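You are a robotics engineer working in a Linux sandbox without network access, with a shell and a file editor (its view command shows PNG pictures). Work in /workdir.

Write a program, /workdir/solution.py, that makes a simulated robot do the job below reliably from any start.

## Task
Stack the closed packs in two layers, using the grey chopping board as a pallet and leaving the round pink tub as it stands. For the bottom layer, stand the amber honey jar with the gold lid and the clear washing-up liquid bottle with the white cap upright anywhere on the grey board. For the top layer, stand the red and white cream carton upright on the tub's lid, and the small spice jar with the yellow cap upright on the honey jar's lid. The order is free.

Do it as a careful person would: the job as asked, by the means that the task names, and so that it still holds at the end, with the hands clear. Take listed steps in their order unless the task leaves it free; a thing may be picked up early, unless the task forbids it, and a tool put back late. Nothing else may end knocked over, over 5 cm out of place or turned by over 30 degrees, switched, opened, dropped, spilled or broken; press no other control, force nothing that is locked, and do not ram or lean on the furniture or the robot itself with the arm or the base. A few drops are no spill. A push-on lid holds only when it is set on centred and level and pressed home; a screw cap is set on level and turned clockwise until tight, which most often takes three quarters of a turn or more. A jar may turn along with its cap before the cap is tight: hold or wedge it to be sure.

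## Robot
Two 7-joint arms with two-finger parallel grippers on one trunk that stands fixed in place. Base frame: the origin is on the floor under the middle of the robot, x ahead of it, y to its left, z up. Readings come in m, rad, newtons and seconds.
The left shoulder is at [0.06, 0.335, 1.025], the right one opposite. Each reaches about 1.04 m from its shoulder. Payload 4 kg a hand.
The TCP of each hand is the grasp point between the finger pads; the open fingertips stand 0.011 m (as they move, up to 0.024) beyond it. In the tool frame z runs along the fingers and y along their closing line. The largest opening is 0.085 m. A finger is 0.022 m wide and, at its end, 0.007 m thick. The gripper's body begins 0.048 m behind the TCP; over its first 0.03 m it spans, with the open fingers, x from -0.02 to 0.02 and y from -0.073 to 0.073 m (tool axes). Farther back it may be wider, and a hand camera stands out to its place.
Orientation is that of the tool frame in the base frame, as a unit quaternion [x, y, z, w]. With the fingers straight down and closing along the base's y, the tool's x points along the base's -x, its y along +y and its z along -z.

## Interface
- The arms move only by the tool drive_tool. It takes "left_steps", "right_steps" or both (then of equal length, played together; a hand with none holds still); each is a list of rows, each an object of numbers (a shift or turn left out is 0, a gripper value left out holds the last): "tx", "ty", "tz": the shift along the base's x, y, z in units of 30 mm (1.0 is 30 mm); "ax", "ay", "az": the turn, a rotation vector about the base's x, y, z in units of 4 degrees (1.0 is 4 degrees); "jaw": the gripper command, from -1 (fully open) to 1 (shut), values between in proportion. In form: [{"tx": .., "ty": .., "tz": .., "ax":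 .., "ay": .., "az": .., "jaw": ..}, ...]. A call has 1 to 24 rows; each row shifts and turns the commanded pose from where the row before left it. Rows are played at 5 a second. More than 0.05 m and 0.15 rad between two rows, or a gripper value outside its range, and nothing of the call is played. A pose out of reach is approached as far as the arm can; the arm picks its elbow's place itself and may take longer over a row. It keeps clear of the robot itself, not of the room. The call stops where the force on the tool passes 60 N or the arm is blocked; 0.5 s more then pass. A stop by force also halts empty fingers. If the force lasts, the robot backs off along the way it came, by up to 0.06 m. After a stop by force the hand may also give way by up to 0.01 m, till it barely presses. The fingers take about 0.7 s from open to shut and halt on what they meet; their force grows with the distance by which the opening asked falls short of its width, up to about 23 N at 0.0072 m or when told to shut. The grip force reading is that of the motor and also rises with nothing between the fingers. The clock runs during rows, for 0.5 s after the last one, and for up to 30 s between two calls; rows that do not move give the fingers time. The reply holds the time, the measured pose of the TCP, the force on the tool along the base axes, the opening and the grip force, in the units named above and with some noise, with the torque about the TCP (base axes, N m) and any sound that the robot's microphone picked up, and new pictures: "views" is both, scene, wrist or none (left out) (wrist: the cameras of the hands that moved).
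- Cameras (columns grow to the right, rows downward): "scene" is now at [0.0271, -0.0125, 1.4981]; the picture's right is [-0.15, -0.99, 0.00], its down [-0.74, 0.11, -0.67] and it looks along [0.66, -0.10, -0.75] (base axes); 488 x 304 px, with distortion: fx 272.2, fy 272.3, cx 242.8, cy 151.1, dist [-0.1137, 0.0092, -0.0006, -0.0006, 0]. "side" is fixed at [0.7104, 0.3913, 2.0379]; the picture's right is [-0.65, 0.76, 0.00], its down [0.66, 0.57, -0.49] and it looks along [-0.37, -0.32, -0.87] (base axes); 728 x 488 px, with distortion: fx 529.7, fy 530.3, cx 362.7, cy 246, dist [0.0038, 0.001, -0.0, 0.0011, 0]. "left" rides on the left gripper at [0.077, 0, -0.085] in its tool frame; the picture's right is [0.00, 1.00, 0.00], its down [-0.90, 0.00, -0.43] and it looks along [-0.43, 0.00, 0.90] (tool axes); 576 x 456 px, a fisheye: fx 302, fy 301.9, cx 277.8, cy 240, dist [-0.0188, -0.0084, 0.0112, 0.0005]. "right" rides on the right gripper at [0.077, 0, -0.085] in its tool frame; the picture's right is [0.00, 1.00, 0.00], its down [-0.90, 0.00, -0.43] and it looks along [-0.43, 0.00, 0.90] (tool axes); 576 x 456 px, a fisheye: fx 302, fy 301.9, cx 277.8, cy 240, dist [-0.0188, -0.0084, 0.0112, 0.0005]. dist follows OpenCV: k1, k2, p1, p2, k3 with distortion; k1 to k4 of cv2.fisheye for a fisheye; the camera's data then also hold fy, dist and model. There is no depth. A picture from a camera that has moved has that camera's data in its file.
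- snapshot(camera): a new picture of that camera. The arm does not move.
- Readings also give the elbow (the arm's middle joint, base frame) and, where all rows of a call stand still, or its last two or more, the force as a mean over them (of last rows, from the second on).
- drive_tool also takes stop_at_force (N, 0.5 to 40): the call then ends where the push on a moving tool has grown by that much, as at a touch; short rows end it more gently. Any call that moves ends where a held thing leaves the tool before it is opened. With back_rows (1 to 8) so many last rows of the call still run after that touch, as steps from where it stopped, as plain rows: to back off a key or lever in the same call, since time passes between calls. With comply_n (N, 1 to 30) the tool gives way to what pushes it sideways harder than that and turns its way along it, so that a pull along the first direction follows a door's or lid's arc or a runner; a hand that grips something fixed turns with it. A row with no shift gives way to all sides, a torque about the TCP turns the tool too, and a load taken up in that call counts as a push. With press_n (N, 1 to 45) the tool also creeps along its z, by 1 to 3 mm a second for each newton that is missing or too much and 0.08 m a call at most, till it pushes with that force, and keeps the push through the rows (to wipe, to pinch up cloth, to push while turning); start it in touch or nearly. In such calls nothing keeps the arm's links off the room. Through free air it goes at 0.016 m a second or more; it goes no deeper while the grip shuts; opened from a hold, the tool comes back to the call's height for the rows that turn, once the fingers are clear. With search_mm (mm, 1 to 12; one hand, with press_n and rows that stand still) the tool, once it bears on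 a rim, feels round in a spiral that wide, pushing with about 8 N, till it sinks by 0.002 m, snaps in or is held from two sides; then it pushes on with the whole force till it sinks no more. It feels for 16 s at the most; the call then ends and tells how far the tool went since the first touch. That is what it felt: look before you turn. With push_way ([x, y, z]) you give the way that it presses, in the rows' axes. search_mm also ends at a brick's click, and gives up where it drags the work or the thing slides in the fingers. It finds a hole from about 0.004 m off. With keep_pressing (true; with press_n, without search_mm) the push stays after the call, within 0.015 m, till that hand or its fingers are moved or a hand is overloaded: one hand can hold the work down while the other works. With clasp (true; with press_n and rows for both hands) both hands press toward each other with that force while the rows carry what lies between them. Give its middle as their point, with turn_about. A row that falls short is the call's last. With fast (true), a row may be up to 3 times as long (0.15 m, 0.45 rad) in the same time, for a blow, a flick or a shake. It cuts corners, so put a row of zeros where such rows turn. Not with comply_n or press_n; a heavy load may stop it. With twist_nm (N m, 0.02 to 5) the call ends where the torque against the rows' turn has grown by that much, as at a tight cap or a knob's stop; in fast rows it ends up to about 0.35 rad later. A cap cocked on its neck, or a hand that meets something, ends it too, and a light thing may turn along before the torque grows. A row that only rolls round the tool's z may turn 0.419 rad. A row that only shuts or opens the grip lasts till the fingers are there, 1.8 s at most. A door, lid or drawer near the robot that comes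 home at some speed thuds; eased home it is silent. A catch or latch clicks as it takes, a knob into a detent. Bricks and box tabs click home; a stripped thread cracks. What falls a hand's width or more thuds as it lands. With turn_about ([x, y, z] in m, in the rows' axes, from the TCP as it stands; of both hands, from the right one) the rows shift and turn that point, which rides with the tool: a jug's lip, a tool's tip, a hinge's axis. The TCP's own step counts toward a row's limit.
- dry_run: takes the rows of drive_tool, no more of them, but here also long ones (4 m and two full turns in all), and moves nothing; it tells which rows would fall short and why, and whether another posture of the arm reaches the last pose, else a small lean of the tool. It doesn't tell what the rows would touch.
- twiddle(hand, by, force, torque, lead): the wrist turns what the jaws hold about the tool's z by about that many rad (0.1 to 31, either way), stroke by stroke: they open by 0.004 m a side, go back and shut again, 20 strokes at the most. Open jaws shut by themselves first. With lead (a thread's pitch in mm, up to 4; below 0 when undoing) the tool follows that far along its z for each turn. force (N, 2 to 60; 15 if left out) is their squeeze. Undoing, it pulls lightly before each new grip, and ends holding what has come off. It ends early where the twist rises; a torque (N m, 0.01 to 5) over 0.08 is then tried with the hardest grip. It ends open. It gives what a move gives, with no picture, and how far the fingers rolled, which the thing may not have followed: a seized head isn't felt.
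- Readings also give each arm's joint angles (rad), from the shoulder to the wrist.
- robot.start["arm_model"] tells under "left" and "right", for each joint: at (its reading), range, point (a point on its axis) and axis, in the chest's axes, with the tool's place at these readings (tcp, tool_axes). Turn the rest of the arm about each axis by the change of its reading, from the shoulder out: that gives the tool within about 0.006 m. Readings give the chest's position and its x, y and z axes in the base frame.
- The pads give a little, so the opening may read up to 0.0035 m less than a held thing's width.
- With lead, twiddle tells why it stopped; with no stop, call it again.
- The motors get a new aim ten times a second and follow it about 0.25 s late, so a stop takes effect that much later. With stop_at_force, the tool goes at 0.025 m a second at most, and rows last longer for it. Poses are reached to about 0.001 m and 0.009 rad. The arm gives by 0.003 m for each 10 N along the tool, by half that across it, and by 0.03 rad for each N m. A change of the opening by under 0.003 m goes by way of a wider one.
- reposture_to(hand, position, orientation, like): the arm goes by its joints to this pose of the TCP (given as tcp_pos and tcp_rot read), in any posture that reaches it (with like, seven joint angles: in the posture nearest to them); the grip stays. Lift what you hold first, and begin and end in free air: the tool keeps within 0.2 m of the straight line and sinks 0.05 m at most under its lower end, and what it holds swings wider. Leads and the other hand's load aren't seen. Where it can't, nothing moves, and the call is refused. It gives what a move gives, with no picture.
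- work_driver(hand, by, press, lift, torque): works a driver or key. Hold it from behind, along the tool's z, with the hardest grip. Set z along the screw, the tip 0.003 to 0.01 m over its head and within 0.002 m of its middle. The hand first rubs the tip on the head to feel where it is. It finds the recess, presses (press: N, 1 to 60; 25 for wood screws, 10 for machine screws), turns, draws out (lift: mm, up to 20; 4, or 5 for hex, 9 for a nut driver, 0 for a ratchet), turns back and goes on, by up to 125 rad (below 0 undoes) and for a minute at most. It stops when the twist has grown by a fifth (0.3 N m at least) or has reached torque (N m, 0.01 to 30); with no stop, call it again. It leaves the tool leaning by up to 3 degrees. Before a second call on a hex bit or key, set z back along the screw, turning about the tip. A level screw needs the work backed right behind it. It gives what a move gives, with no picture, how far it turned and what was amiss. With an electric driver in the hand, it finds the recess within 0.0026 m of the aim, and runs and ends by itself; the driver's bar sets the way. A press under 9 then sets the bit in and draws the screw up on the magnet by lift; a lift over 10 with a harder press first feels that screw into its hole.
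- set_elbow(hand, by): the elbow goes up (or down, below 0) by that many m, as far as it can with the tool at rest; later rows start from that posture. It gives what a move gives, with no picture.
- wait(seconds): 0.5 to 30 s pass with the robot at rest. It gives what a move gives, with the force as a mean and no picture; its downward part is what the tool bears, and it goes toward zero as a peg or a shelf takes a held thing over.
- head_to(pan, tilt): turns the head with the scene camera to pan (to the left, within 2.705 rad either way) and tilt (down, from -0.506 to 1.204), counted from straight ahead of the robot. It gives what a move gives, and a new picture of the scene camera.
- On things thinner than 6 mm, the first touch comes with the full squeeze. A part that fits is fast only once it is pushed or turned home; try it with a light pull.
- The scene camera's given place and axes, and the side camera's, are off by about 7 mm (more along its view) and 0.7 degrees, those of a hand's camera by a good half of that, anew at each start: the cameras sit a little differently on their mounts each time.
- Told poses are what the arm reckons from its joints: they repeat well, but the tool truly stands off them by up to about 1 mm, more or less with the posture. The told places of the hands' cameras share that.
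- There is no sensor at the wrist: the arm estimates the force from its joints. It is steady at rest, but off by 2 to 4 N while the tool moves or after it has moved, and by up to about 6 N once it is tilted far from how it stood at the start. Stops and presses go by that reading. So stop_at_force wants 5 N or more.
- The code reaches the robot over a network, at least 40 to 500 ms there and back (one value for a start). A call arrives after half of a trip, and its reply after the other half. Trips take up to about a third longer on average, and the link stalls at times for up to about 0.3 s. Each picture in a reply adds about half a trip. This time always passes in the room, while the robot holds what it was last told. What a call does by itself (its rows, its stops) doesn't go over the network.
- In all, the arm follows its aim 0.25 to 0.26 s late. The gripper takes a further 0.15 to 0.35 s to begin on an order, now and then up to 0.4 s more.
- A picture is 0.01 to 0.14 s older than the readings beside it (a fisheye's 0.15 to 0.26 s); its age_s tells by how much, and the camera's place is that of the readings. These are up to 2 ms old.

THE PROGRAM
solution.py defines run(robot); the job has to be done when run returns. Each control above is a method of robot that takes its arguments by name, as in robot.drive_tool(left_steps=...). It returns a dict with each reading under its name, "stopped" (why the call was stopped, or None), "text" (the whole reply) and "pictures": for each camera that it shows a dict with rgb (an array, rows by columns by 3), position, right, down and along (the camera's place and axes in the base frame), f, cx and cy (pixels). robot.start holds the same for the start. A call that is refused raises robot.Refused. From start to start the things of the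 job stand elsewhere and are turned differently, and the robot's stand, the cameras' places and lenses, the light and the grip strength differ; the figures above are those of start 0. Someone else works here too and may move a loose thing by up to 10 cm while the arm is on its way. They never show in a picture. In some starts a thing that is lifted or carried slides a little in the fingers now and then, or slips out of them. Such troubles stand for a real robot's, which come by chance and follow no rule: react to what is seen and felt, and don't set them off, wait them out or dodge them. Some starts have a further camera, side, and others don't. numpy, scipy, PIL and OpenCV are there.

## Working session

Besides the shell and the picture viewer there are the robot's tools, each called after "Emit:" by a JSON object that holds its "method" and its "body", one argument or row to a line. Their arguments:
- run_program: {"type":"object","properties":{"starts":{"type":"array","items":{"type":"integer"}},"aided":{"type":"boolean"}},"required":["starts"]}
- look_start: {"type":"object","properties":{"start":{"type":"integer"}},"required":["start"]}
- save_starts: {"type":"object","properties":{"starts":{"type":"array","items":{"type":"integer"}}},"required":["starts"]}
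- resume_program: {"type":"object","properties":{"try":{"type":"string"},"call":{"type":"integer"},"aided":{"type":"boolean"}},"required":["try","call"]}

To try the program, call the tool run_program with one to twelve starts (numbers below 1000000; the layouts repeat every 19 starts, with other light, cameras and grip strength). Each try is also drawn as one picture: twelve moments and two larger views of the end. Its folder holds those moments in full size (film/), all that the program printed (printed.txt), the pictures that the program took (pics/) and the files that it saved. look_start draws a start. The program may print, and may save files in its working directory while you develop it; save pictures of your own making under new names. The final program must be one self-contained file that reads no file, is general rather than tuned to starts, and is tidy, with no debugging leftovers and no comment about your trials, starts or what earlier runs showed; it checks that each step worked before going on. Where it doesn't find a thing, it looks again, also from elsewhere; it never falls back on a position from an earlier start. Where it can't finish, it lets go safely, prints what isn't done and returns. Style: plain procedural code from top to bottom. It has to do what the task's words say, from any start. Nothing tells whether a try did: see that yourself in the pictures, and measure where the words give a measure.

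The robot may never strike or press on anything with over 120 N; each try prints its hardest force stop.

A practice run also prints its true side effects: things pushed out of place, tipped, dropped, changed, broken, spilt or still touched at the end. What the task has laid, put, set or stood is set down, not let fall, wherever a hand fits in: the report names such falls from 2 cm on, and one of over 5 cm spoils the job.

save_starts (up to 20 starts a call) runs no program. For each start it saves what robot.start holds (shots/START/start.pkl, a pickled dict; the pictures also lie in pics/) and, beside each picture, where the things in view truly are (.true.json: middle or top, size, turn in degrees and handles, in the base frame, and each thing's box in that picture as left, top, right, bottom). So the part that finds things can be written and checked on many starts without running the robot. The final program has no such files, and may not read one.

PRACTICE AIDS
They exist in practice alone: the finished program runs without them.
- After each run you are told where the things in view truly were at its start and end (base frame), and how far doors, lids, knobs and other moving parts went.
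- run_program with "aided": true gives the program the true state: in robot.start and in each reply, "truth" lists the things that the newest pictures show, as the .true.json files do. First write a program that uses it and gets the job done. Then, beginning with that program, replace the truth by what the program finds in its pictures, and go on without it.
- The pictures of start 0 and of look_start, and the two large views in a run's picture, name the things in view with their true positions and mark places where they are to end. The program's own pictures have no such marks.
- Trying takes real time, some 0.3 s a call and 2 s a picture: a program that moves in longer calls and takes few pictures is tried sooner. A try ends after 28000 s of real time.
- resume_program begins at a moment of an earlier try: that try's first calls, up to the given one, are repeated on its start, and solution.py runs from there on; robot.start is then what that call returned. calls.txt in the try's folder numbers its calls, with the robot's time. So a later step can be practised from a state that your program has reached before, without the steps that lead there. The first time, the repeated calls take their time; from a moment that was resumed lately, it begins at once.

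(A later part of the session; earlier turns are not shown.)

```bash
cd /workdir && cat dev/wrap.py && cat dev/stress.py && cat dev/stress2.py && cat dev/build.sh
```

```text
# ================= development wrapper =================
import pickle as _pk, time as _tm, traceback as _tb
_LOG, _OUT, _S = [], open('out.txt', 'w'), dict(t=0, n=0, tag='')
def _p(*a):
    _OUT.write('%3d %6.1f ' % (_S['n'], _S['t']) + ' '.join(map(str, a)) + '\n'); _OUT.flush()
def _f(v):
    if isinstance(v, np.ndarray): return '[' + ' '.join('%.0f' % x for x in v.ravel() * 1000) + ']'
    if isinstance(v, dict): return '{' + ' '.join(f'{k}={_f(x)}' for k, x in v.items()) + '}'
    if isinstance(v, (list, tuple)): return '(' + ' '.join(map(_f, v)) + ')'
    if isinstance(v, (float, np.floating)): return '%.2f' % v
    return str(v)
class _Proxy:
    def __init__(s, r): s.r, s.start, s.Refused = r, r.start, r.Refused
    def __getattr__(s, k):
        def call(**kw):
            try: r = getattr(s.r, k)(**kw)
            except s.Refused as e:
                _p('!REFUSED', k, e); raise
            _S['n'] += 1; _S['t'] = r.get('time_s', _S['t'])
            q = dict(r, pictures={c: dict(p, rgb=None) for c, p in r['pictures'].items()})
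            _LOG.append((_S['n'], _S['tag'], k, q))
            if r['stopped']: _p('   stop' if _S['tag'] == 'lower' else '!STOP', _S['tag'], r['stopped'][:100])
            for l in r['text'].split('\n'):
                if 'heard' in l or 'out of reach' in l or 'fall short' in l: _p('!TEXT', k, _S['tag'], l[:160])
            return r
        return call
def _wrap(name, show):
    f = globals()[name]
    def g(*a, **k):
        old = _S['tag']
        if name not in ('move', 'refine', 'search'): _S['tag'] = name
        r = f(*a, **k); _S['tag'] = old
        t = show(r, *a, **k)
        if t: _p(name, t)
        return r
    globals()[name] = g
_wrap('fit_mount', lambda r, m, *a: _f(r[0][0]) + _f(Rotation.from_matrix(r[0][1] @ m[1].T).as_rotvec()) + _f(r[1]))
_wrap('calibrate', lambda r, rig: _pk.dump(rig['mounts'], open('mounts.pkl', 'wb')))
_wrap('refine', lambda r, n, *a, **k: _S['tag'] in ('approach', 'grasp', 'find_all', 'regrip') and f"  {_S['tag']} {n} {_f(r)}")
_wrap('find_board', lambda r, *a: _f(r))
_wrap('find_all', lambda r, v, w, e: '!MISSING ' + str([n for n in ('board', 'tub', *GOALS) if n not in w]) if len(w) < 7 else '')
_wrap('survey', lambda r, *a: _f(r))
_wrap('next_plan', lambda r, *a: _f(r))
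_wrap('find_held', lambda r, *a: _f(r[1]))
_wrap('keep_track', lambda r, n, v, w: r and '!MOVED ' + _f(dict(w, clutter=0)))
_wrap('approach', lambda r, *a: str(r) if r else '!FAIL')
_wrap('grasp', lambda r, rig, w, p: ('' if p['held'] else '!FAIL') + _f(p) + str(rig['reading'][p['hand'] + '_gripper_width']))
_wrap('regrip', lambda r, rig, w, p: f"!REGRIP {p['name']} {_f(w[p['name']])} {p['held']}")
_wrap('check_hold', lambda r, rig, w, h, v: f"{h['name']} {_f(w[h['name']])} rel {_f(aim(0, h['pitch']) @ h['foot'])} pitch {h['pitch']:.1f} {'' if h['firm'] else '!LOOSE'}{'' if h['seen'] else ' UNSEEN'} w {rig['reading'][h['hand'] + '_gripper_width']} F {rig['reading'][h['hand'] + '_ft_force']}")
_wrap('lower', lambda r, *a: '')
_wrap('resting_place', lambda r, h, w, c: f"!REST {h['name']} from {_f(w[h['name']][:3] - w['board'][:3])} to {_f(r[0] - w['board'][:3])}")
_wrap('carry', lambda r, *a: _f(r) if r is not None else '!FAIL')
_wrap('set_down', lambda r, *a, **k: str(r) if r else '!FAIL')
_wrap('move', lambda r, rig, h, poses, *a, **k: not r and not rig['reading']['stopped'] and '!SHORT ' + _f(pose_of(rig, h)[0] - poses[-1][0]) + str(rig['reading'][h + '_joint angles']))
_run = run
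def run(robot):
    try:
        _main(_Proxy(robot))
    except Exception:
        _p('!CRASH', _tb.format_exc()); raise
    finally:
        _pk.dump((robot.start, _LOG), open('log.pkl', 'wb'))
_main = _run


# ---- development: stale beliefs, as if things had been moved after they were seen
_R = np.random.default_rng(int(_tm.time() * 1000) % 2 ** 31)
_FAKE = {}
_np0, _fa0 = next_plan, find_again
def _gap(plan, fake, real, back):
    n = plan['name']; tool = aim(plan['first'], plan['pitch']); b = hand_balls(OPENING); g = []
    for s in np.linspace(back, 0.1, 6):
        c = fake[:3] + THINGS[n]['grip'] * UP + (b[:, :3] - s * UP) @ tool.T
        g.append((np.hypot(np.maximum(apart(c, real) - THINGS[n]['radius'], 0), np.maximum(c[:, 2] - real[2] - THINGS[n]['height'], 0)) - b[:, 3]).min())
    return min(g)
def next_plan(world, tries):
    plan = _np0(world, tries)
    if not plan or any(t[0] == plan['name'] for t in tries): return plan
    n = plan['name']; real = world[n]; k = int(_R.choice([0, 0, 1, 1, 2, 3, 4]))
    for i in range(400):
        if i % 80 == 79: k = max(0, k - 1)
        a, r = _R.uniform(0, 6.28), _R.uniform(0.03, 0.1)
        fake = real + [r * np.cos(a), r * np.sin(a), 0, _R.uniform(-.5, .5)]
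        if (apart(fake, obstacles(n, world)) < obstacles(n, world)[:, 2] + THINGS[n]['radius'] + .01).any(): continue
        p = min(plans_for(n, dict(world, **{n: fake})), key=lambda p: p['cost'])
        if p['cost'] > 12 or k and _gap(p, fake, real, [.1, .1, .045, 0, 0][k]) < 0.005: continue
        world[n] = fake; _FAKE[n] = [fake, k]; _p('!FAKE', n, k, _f(fake - real))
        if n == 'spice':
            fake = world['honey'] + [_R.uniform(-.03, .02), _R.uniform(-.05, -.015), 0, 0]
            _FAKE['honey'] = [fake, int(_R.integers(4, 8))]; _p('!FAKE honey', _FAKE['honey'][1], _f(fake - world['honey']))
        return p
    return plan
def find_again(name, view, world, leeway):
    f = _FAKE.get(name)
    if f and f[1] > 0 and _S['tag'] == ('keep_track' if 'spice' in _FAKE and name == 'honey' else 'approach') and (_S['tag'] == 'approach' or _S.get('carry')):
        f[1] -= 1
        if f[1] == 0: _p('!FAKE ENDS', name)
        return f[0].copy(), 0.7
    return _fa0(name, view, world, leeway)
_c0 = carry
def carry(rig, world, hold, *a):
    _S['carry'] = hold['held']
    if hold['held'] and hold['name'] == 'spice' and _FAKE['honey'][1] > 0: world['honey'] = _FAKE['honey'][0].copy()
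    r = _c0(rig, world, hold, *a); _S['carry'] = False
    return r


# ---- development: each pack is held 2 cm too high, which shows only over the edge of the board
_g0, _h0, _SL = grasp, check_hold, {}
_R2 = np.random.default_rng(int(_tm.time() * 1000) % 2 ** 31)
def grasp(rig, world, hold):
    _g0(rig, world, hold)
    n, hand = hold['name'], hold['hand']
    if n not in _SL and hold['held']:
        _SL[n] = int(_R2.integers(1, 5)) if n == 'spice' else 1
        set_opening(rig, hand, THINGS[n]['width'] + .012)
        tcp, tool = pose_of(rig, hand); move(rig, hand, [(tcp + .02 * UP, tool)], .01)
        set_opening(rig, hand, 0)
        _h0(rig, world, hold, look(rig, hand)); hold['firm'] = True
def check_hold(rig, world, hold, view):
    _h0(rig, world, hold, view); n = hold['name']
    if _SL[n] and board_margin(n, world[n], world) > -2 * THINGS[n]['radius'] and apart(world[n], hold['origin'][0]) > .02: _SL[n] -= 1
    if _SL[n]: hold['firm'] = True
#!/bin/sh
cd /workdir/dev && cat main.py wrap.py "$@" > ../solution.py && python -m py_compile ../solution.py
```

```bash
cd /workdir && sed -n 1,430p dev/main.py
```

```text
"""Stack four packs in two layers on the grey chopping board.

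Things are found by matching their outlines and colours to the pictures. Each pack is
gripped with the hand's camera on top, carried low in short legs with a look at the hold
after each, and set down by touch. Lengths are in metres; a place is [x, y, z of the
foot, turn about the upright in rad]; a hand's heading and pitch are in degrees.
"""
import cv2
import numpy as np
from scipy.optimize import least_squares
from scipy.spatial.transform import Rotation

UP = np.array([0.0, 0.0, 1.0])
SIDE = {'left': 1, 'right': -1}
OTHER = {'left': 'right', 'right': 'left'}
SHOULDER = {hand: np.array([0.06, 0.335 * side, 1.025]) for hand, side in SIDE.items()}
WRIST_TO_TCP = 0.31
OPENING = 0.085
BENCH = 0.9
BOARD_TOP = BENCH + 0.008
BOARD_HALF = np.array([0.1, 0.135])
TRAVEL_HEIGHT = 1.26
STAND_OFF = 0.1
LOW = BOARD_TOP + 0.04
LEG = 0.05
CLEARANCE = 0.02

# Poses of the left hand for looking over the bench (x, y, z, heading, pitch); the right mirrors them.
LOOKOUTS = [(0.38, 0.31, 1.33, -15, 45), (0.54, 0.24, 1.31, -15, 40), (0.44, 0.48, 1.29, -20, 52)]
# At this pitch the camera is right above the TCP, so it sees the bench twice from the same point.
CALIBRATION_POSES = [(0.54, 0.34, 1.31, -50, 48), (0.54, 0.34, 1.31, 25, 48)]

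# drums:  round parts whose whole outline shows (radius, lower end, upper end, weight)
# body:   a round part that shows only from the side (the same)
# square: a square rim (half width, height)
# tops:   rings of colour facing up (colour, radius, height)
# walls:  bands of colour facing sideways (colour, radius, lower end, upper end)
# held:   what differs in the close view of a pack between the pads
# width, grip, pitches: the opening on a pack, the height to grip it at, and the hand's pitches by preference
THINGS = {
    'bowl': dict(radius=0.148, height=0.095, drums=[(0.147, 0.091, 0.094, 1)],
                 tops=[('plain', 0.135, 0.094)], walls=[]),
    'roll': dict(radius=0.052, height=0.249, drums=[(0.052, 0.021, 0.249, 1), (0.021, 0.248, 0.249, 2)],
                 tops=[('pale', 0.04, 0.249), ('dark', 0.016, 0.249)], walls=[('pale', 0.052, 0.08, 0.23)]),
    'tub': dict(radius=0.078, height=0.106, drums=[(0.078, 0.097, 0.105, 1)],
                tops=[('pale', 0.06, 0.106)], walls=[('pink', 0.062, 0.015, 0.045)]),
    'carton': dict(radius=0.04, height=0.136, drums=[(0.0131, 0.124, 0.135, 1), (0.0161, 0.122, 0.123, 0.7)],
                   square=(0.0272, 0.122), tops=[('yellow', 0.008, 0.1355), ('red', 0.022, 0.122)], walls=[],
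                   held=dict(square=None, tops=[('yellow', 0.012, 0.135), ('red', 0.018, 0.122)]),
                   width=0.055, grip=0.1, pitches=(50, 42, 35, 58)),
    'bottle': dict(radius=0.031, height=0.216, drums=[(0.0155, 0.1935, 0.2155, 1)], body=(0.03, 0.0045, 0.124, 0.3),
                   tops=[('white', 0.011, 0.2155)],
                   walls=[('pale', 0.0155, 0.2, 0.213), ('grey', 0.029, 0.113, 0.124), ('plain', 0.03, 0.04, 0.11)],
                   width=0.061, grip=0.135, pitches=(22, 28, 16)),
    'honey': dict(radius=0.028, height=0.116, drums=[(0.0234, 0.101, 0.116, 1), (0.0232, 0.115, 0.116, 1)],
                  body=(0.026, 0.003, 0.085, 0.4), tops=[('yellow', 0.019, 0.116)],
                  walls=[('amber', 0.026, 0.082, 0.094)],
                  width=0.055, grip=0.075, pitches=(50, 42, 35, 58)),
    'spice': dict(radius=0.0215, height=0.103, drums=[(0.0188, 0.085, 0.1025, 1)], body=(0.0215, 0.002, 0.075, 0.4),
                  tops=[('yellow', 0.014, 0.1025)],
                  walls=[('yellow', 0.019, 0.089, 0.099), ('dark', 0.021, 0.062, 0.076)],
                  width=0.042, grip=0.062, pitches=(50, 42, 35, 58)),
}
GOALS = {'bottle': 'board', 'carton': 'tub', 'honey': 'board', 'spice': 'honey'}
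SEEN = 0.3
SEEN_CLEARLY = 0.45
MOVED = 0.012

# Edges of an open finger pad that its hand's camera sees (from, to, weight), in tool axes.
PAD_EDGES = [((0.011, 0.0435, 0.011), (0.011, 0.049, 0.011), 3),
             ((0.009, 0.0427, 0.011), (-0.009, 0.0427, 0.011), 1),
             ((-0.011, 0.0427, 0.009), (-0.011, 0.0427, -0.025), 1),
             ((0.011, 0.0439, 0.009), (0.011, 0.0439, -0.025), 1),
             ((0.011, 0.0493, 0.009), (0.011, 0.0493, -0.025), 1),
             ((0.011, 0.044, -0.0265), (0.011, 0.049, -0.0265), 1)]


# ---------------------------------------------------------------- pictures

def ramp(value, zero, one):
    return np.clip((value - zero) / (one - zero), 0, 1)


def colour_maps(rgb):
    """How well each pixel fits each colour, judged against the wood that fills the picture."""
    image = cv2.GaussianBlur(rgb.astype(np.float32), (0, 0), 0.8)
    high, low = image.max(2), image.min(2)
    neutral = image[(high > 70) & (high < 245) & (low > 0.75 * high)]
    if len(neutral):
        image /= np.median(neutral / neutral.mean(1, keepdims=True), 0)
    hsv = cv2.cvtColor(image / 255, cv2.COLOR_RGB2HSV)
    hue, sat, val = cv2.split(hsv)
    wood = hsv[(hue > 15) & (hue < 37) & (sat > 0.3) & (val > 0.45)]
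    wood_hue, _, wood_val = np.median(wood, 0) if len(wood) > 2000 else (28.0, 0.5, 0.85)
    hue, val = (hue - wood_hue + 180) % 360 - 180, val / wood_val
    plain = ramp(sat, 0.32, 0.2) * ramp(val, 0.2, 0.3)
    return {'yellow': ramp(hue, 4, 9) * ramp(hue, 75, 60) * ramp(sat, 0.07, 0.15) * ramp(val, 0.15, 0.25),
            'red': ramp(hue, -8, -13) * ramp(hue, -48, -38) * ramp(sat, 0.22, 0.35),
            'pink': ramp(hue, -3, -8) * ramp(hue, -60, -45) * ramp(sat, 0.06, 0.14),
            'amber': ramp(abs(hue - 3), 15, 10) * ramp(sat, 0.35, 0.5) * ramp(val, 1.05, 0.92),
            'white': plain * ramp(val, 0.8, 0.95),
            'pale': plain * ramp(val, 0.6, 0.8),
            'grey': plain * ramp(val, 0.98, 0.85),
            'dark': ramp(val, 0.8, 0.62) * ramp(val, 0.02, 0.06),
            'plain': plain}


def edge_field(rgb, blur):
    """The direction of the edge at each pixel, as a doubled angle, of length 1 on a clear edge."""
    down, right = np.gradient(cv2.GaussianBlur(rgb.astype(np.float32), (0, 0), blur), axis=(0, 1))
    xx, yy, xy = (right * right).sum(2), (down * down).sum(2), (right * down).sum(2)
    size = 2 * int(2 * blur) + 1
    strongest = cv2.dilate(xx + yy, np.ones((size, size))) + (5 / blur) ** 2
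    return np.dstack([xx - yy, 2 * xy]) / strongest[..., None]


def camera_axes(picture):
    return np.column_stack([picture['right'], picture['down'], picture['along']])


def make_view(rig, camera, picture):
    view = dict(picture, camera=camera, axes=camera_axes(picture), colours=colour_maps(picture['rgb']),
                edges=[edge_field(picture['rgb'], blur) for blur in (1, 2.2, 5)])
    if camera in SIDE:
        tcp, tool = pose_of(rig, camera)
        offset, axes = rig['mounts'][camera]
        view.update(position=tcp + tool @ offset, axes=tool @ axes)
    return view


def look(rig, camera):
    return make_view(rig, camera, rig['robot'].snapshot(camera=camera)['pictures'][camera])


def project(view, points):
    x, y, z = np.moveaxis((points - view['position']) @ view['axes'], -1, 0)
    k = view['dist']
    if view['model'] == 'fisheye':
        r = np.hypot(x, y) + 1e-9
        angle = np.arctan2(r, z)
        scale = angle * np.polyval([*k[::-1], 1], angle ** 2) / r
        a, b = x * scale, y * scale
    else:
        x, y = x / np.maximum(z, 1e-3), y / np.maximum(z, 1e-3)
        r2 = np.minimum(x * x + y * y, 2.5)
        scale = 1 + r2 * (k[0] + r2 * (k[1] + r2 * k[4]))
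        a = x * scale + 2 * k[2] * x * y + k[3] * (r2 + 2 * x * x)
        b = y * scale + 2 * k[3] * x * y + k[2] * (r2 + 2 * y * y)
    return np.stack([view['cx'] + view['f'] * a, view['cy'] + view['fy'] * b], -1)


def sample(image, pixels):
    rows = pixels.reshape(len(pixels), -1, 2).astype(np.float32)
    parts = [cv2.remap(image, rows[i:i + 30000], None, cv2.INTER_LINEAR) for i in range(0, len(rows), 30000)]
    return np.concatenate(parts).reshape(pixels.shape[:-1] + image.shape[2:])


def edge_match(view, outline, level):
    """The share of an outline, a list of (lines, weight) with one line for each guess, that lies on edges."""
    votes, total = 0, 1e-9
    for lines, weight in outline:
        pixels = project(view, lines)
        step = np.diff(pixels, axis=1)
        du, dv = step[..., 0], step[..., 1]
        length = np.hypot(du, dv) + 1e-6
        edge = sample(view['edges'][level], pixels[:, 1:] - step / 2)
        votes = votes + weight * ((edge[..., 0] * (dv * dv - du * du) - 2 * edge[..., 1] * du * dv) / length).sum(1)
        total = total + weight * length.sum(1)
    return votes / total


def colour_match(view, colour, points):
    return sample(view['colours'][colour], project(view, points)).mean(1)


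def climb(score, start, spread, rounds, count):
    """Maximise score, which rates many guesses at once, by drawing ever closer round the best ones."""
    random = np.random.default_rng(0)
    best, scatter = np.array([start], float), np.diag(np.square(spread))
    for _ in range(rounds):
        guesses = np.vstack([best, random.multivariate_normal(best[0], scatter, count)])
        values = score(guesses)
        best = guesses[np.argsort(-values)[:15]]
        scatter = 0.2 * scatter + np.cov(best.T)
    return best[0], values.max()


# ---------------------------------------------------------------- finding things

def turns(angles, axis=UP):
    return Rotation.from_rotvec(np.multiply.outer(angles, axis)).as_matrix()


def apart(a, b):
    """The distance between places as seen from above."""
    return np.linalg.norm(a[..., :2] - b[..., :2], axis=-1)


def top_of(name, world):
    return world[name][:3] + THINGS[name]['height'] * UP


def thing_match(thing, view, feet, frames, rough):
    """Rate guesses of a thing's foot and axes against one view, from 0 to about 1."""
    eye = np.einsum('nij,ni->nj', frames, view['position'] - feet)
    toward, away = np.arctan2(eye[:, 1:2], eye[:, :1]), np.hypot(eye[:, :1], eye[:, 1:2]) + 1e-9

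    def surface(radius, angle, height):
        local = np.stack(np.broadcast_arrays(radius * np.cos(angle), radius * np.sin(angle), height), -1)
        return feet[:, None] + local @ frames.transpose(0, 2, 1)

    def half_seen(radius):
        return np.arccos(np.minimum(radius / away, 1))

    def side_on(radius, height):
        return ramp((away[:, 0] - radius) / (abs(eye[:, 2] - height) + 1e-9), 0.1, 0.4)

    def sides_and_foot(radius, low, high):
        half = half_seen(radius)
        return [surface(radius, toward + side * half, np.linspace(low, high, 7)) for side in (-1, 1)] + [
            surface(radius, toward + half * np.linspace(-1, 1, 13), low)]

    outline = []
    for radius, low, high, weight in thing['drums']:
        far_rim = surface(radius, toward + np.pi + (np.pi - half_seen(radius)) * np.linspace(-1, 1, 37), high)
        outline += [(line, weight) for line in sides_and_foot(radius, low, high) + [far_rim]]
    if 'body' in thing:
        radius, low, high, weight = thing['body']
        outline += [(line, weight * side_on(radius, high)) for line in sides_and_foot(radius, low, high)]
    if thing.get('square'):
        half, height = thing['square']
        angle = np.linspace(0, 2 * np.pi, 41)
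        outline.append((surface(half / np.maximum(abs(np.cos(angle)), abs(np.sin(angle))), angle, height), 1))
    close = np.linalg.norm(eye[0] - thing['height'] * UP) < 0.2
    score = (0.1 + np.maximum(edge_match(view, outline, rough * (1 + close)), -0.09))
    for colour, radius, height in thing['tops']:
        score *= 0.02 + colour_match(view, colour, surface(radius, np.arange(12) * np.pi / 6, height))
    for colour, radius, low, high in thing['walls']:
        points = surface(radius, toward + half_seen(radius) * np.tile([-0.5, 0, 0.5], 3),
                         np.repeat(np.linspace(low, high, 3), 3))
        score *= 1 - 0.7 * side_on(radius, high) * (1 - colour_match(view, colour, points))
    return score


def refine(name, views, place, leeway=0.03):
    """Fit an upright thing near a place, with some leeway in height. Gives the place and how well it fits."""
    def score(guesses, rough):
        frames = turns(guesses[:, 3])
        matches = np.array([thing_match(THINGS[name], view, guesses[:, :3], frames, rough) for view in views])
        return np.sqrt((matches ** 2).mean(0)) * np.exp(-((guesses[:, 2] - place[2]) / leeway) ** 2)

    square = 'square' in THINGS[name]
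    spread = [0.005, 0.005, min(0.003, leeway / 3), 0.4 * square]
    best, _ = climb(lambda g: score(g, True), place, spread, 4, 500)
    return climb(lambda g: score(g, False), best, np.multiply(spread, [0.3, 0.3, 0.6, 0.15]), 12, 200)


def others(name, world):
    """The name and place of every other thing that stands on the bench."""
    return world['clutter'] + [(other, world[other]) for other in THINGS if other in world and other != name]


def has_room(name, feet, world):
    room = np.ones(feet.shape[:-1], bool)
    for other, place in others(name, world):
        beside = apart(feet, place) > 0.75 * (THINGS[name]['radius'] + THINGS[other]['radius'])
        room &= beside | (abs(feet[..., 2] - place[2]) > 0.08)
    return room


def search(name, views, world, near=None):
    """Look for an upright thing all over the bench, or only near a place, but not where others stand."""
    low, high = ((0.36, -0.65), (1.1, 0.7)) if near is None else (near[:2] - 0.12, near[:2] + 0.12)
    x, y = np.meshgrid(np.arange(low[0], high[0], 0.005), np.arange(low[1], high[1], 0.005))
    feet = np.column_stack([x.ravel(), y.ravel(), np.full(x.size, (BENCH + BOARD_TOP) / 2)])
    if name in GOALS and 'tub' in world:
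        feet[apart(feet, world['tub']) < THINGS['tub']['radius'], 2] = top_of('tub', world)[2]
    free = has_room(name, feet, world)
    colour, radius, height = THINGS[name]['tops'][0]
    probes = np.array([[radius, 0, height], [-radius, 0, height], [0, radius, height], [0, -radius, height]])
    total = np.zeros(x.shape)
    for view in views:
        likely = free & (colour_match(view, colour, feet[:, None] + probes) > 0.4)
        scores = np.zeros(len(feet))
        if likely.any():
            scores[likely] = thing_match(THINGS[name], view, feet[likely], turns(np.zeros(likely.sum())), True)
        scores = scores.reshape(x.shape)
        slack = 3 if view['camera'] in SIDE else 11
        total += 0.1 * scores + 0.9 * cv2.dilate(scores, np.ones((slack, slack)))
    best = np.append(feet[np.argmax(total.ravel() * free)], 0)
    place, fit = refine(name, [view for view in views if view['camera'] in SIDE], best)
    return place, fit * has_room(name, place, world)


def find_board(views, near):
    """Fit the grey rectangle of the board round a place on it."""
    corners = np.array([[1, 1, 0], [1, -1, 0], [-1, -1, 0], [-1, 1, 0], [1, 1, 0]])
    border = np.array([np.linspace(a, b, 14)[1:-1] for a, b in zip(corners, corners[1:])])

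    def score(guesses, level):
        frames = turns(guesses[:, 2]).transpose(0, 2, 1)
        middles = np.column_stack([guesses[:, :2], np.full(len(guesses), BOARD_TOP)])[:, None]
        rim, inside, outside = [middles + (border.reshape(-1, 3) * np.append(BOARD_HALF + grow, 0)) @ frames
                                for grow in (0, -0.012, 0.012)]
        outline = [(line, 1) for line in np.split(rim, 4, axis=1)]
        return sum(edge_match(view, outline, level) + colour_match(view, 'grey', inside)
                   - colour_match(view, 'grey', outside) for view in views) / (2 * len(views))

    shifts = np.arange(-0.08, 0.081, 0.01)
    grid = np.stack(np.meshgrid(near[0] + shifts, near[1] + shifts, np.radians(np.arange(-90, 90, 7.5))), -1)
    grid = grid.reshape(-1, 3)
    best, fit = climb(lambda g: score(g, 0), grid[np.argmax(score(grid, 1))], [0.005, 0.005, 0.05], 8, 200)
    return np.array([best[0], best[1], BOARD_TOP, best[2]]), fit


def find_all(views, world, earlier):
    """Add to the world what the views show. Each thing is sought first where it was earlier."""
    hand_views = [view for view in views if view['camera'] in SIDE]
    for name in ('bowl', 'bowl', 'roll', 'roll'):
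        place, fit = search(name, views, world)
        if fit > 0.7 * SEEN:
            world['clutter'].append((name, place))
    names = ('tub', 'carton', 'bottle', 'honey', 'spice')
    for name in names:
        if name in earlier and name not in world:
            place, fit = refine(name, hand_views, earlier[name], leeway=0.001)
            if fit > SEEN:
                world[name] = place
    if 'honey' in earlier and 'honey' not in world and in_place('spice', dict(world, honey=earlier['honey'])):
        world['honey'] = earlier['honey']
    for name in names:
        if name not in world:
            place, fit = search(name, views, world)
            if fit > SEEN:
                world[name] = place
    if 'tub' in world and 'board' not in world:
        place, fit = find_board(hand_views, earlier.get('board', world['tub']))
        if fit > 0.7 * SEEN:
            world['board'] = place
            world['tub'][2] = BOARD_TOP


def find_again(name, view, world, leeway):
    """Fit a thing in one view where it last stood, or else near there at the same height."""
    place, fit = refine(name, [view], world[name], leeway)
    if fit < SEEN:
        place, _ = search(name, [view], world, near=world[name])
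        place[2] = world[name][2]
        place, fit = refine(name, [view], place, leeway)
    return place, fit * has_room(name, place, world)


def keep_track(name, views, world):
    """Update the things round a pack from the first, near view; further views only tell of moves. True if any moved."""
    moved = False
    for other, known in others(name, dict(world, clutter=[])):
        if apart(known, world[name]) > 0.3:
            continue
        for view in views:
            place, fit = find_again(other, view, world, leeway=0.001)
            if fit > SEEN_CLEARLY and (view is views[0] or apart(place, known) > MOVED):
                moved |= apart(place, known) > MOVED
                world[other] = place
                break
    return moved


def find_held(name, view, turn, first_top, last_top):
    """Fit the top of a pack that may have slid down, or to and fro, between the pads; its last place is favoured."""
    pack, frame = dict(THINGS[name], **THINGS[name].get('held', {})), turns(turn)

    def score(shifts):
        feet = first_top - pack['height'] * UP + shifts @ frame.T
        return thing_match(pack, view, feet, np.tile(frame, (len(feet), 1, 1)), False)

    ahead, up = np.arange(-0.015, 0.015, 0.0004), np.arange(pack['grip'] - pack['height'] - 0.01, 0.01, 0.001)
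    shifts = np.stack(np.meshgrid(ahead, 0, up), -1).reshape(-1, 3)
    scores, spread, fits = score(shifts), np.array([0.0005, 0.0006, 0.0015]), []
    for _ in range(6):
        peak = shifts[np.argmax(scores)]
        scores[(abs(shifts - peak) < 3 * spread).all(1)] = 0
        fits.append(climb(score, peak, spread, 7, 120))
    shift, fit = climb(score, (last_top - first_top) @ frame, spread / 3, 5, 120)
    shift, fit = max(fits + [(shift, 1.08 * fit)], key=lambda found: found[1])
    return first_top + frame @ shift, fit


def fit_mount(mount, views, poses):
    """Where a hand's camera truly sits: its own open pads must fit, and its two views of the bench must agree."""
    offset, axes = mount
    views = [dict(view, position=offset, axes=axes) for view in views]
    edges = [(np.linspace(a, b, 9) * [1, side, 1], weight) for a, b, weight in PAD_EDGES for side in (-1, 1)]
    greys = [np.log(view['rgb'].mean(2, dtype=np.float32) + 10) for view in views]
    grains = [[np.tanh(30 * (cv2.GaussianBlur(grey, (0, 0), blur) - cv2.GaussianBlur(grey, (0, 0), 3 * blur)))
               for blur in (1.2, 3)] for grey in greys]
    x, y, _ = poses[0][0]
    bench = np.stack(np.meshgrid(x + np.arange(-0.05, 0.25, 0.009), y + np.arange(-0.25, 0.25, 0.009), BENCH), -1)
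    spots = [(bench.reshape(-1, 3) - tcp) @ tool for tcp, tool in poses]

    def score(guesses, level, with_bench=True):
        frames, shifts = Rotation.from_rotvec(guesses[:, 3:]).as_matrix(), guesses[:, None, :3]
        outline = [((line - shifts) @ frames, weight) for line, weight in edges]
        value = np.mean([edge_match(view, outline, level) for view in views], 0)
        if with_bench:
            one, two = [sample(grain[level], project(view, (points - shifts) @ frames))
                        for view, grain, points in zip(views, grains, spots)]
            value += (one * two).sum(1) / np.sqrt((one ** 2).sum(1) * (two ** 2).sum(1) + 1e-9)
        return value

    best, _ = climb(lambda g: score(g, 1, False), np.zeros(6), [0.005, 0.004, 0.007, 0, 0, 0], 4, 4000)
    best, _ = climb(lambda g: score(g, 1), best, [0.0001] * 3 + [0.01] * 3, 3, 200)
    best, fit = climb(lambda g: score(g, 0), best, [0.0005] * 3 + [0.002] * 3, 14, 200)
    turn = Rotation.from_rotvec(best[3:]).as_matrix()
    return (best[:3] + turn @ offset, turn @ axes), fit / 2


# ---------------------------------------------------------------- planning

def aim(heading, pitch):
    """Tool axes with the fingers along a heading, dipped by a pitch, and the camera on top."""
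    return Rotation.from_euler('ZYZ', [heading, 90 + pitch, 180], degrees=True).as_matrix()


def hand_balls(opening):
    """The hand, its camera and its wrist as balls (x, y, z, radius) in tool axes."""
    balls = [(0, 0, -0.085, 0.04), (0, 0, -0.13, 0.045), (0, 0, -0.18, 0.048), (0, 0, -0.23, 0.05),
             (0, 0, -0.3, 0.06), (0.077, 0, -0.1, 0.028)]
    half = np.array([(0, opening / 2 + 0.004, 0.006, 0.012), (0, opening / 2 + 0.008, -0.014, 0.014),
                     (0, opening / 2 + 0.012, -0.035, 0.018), (0, 0.052, -0.064, 0.026), (0.06, 0.028, -0.165, 0.028)])
    return np.vstack([balls, half, half * [1, -1, 1, 1]])
```

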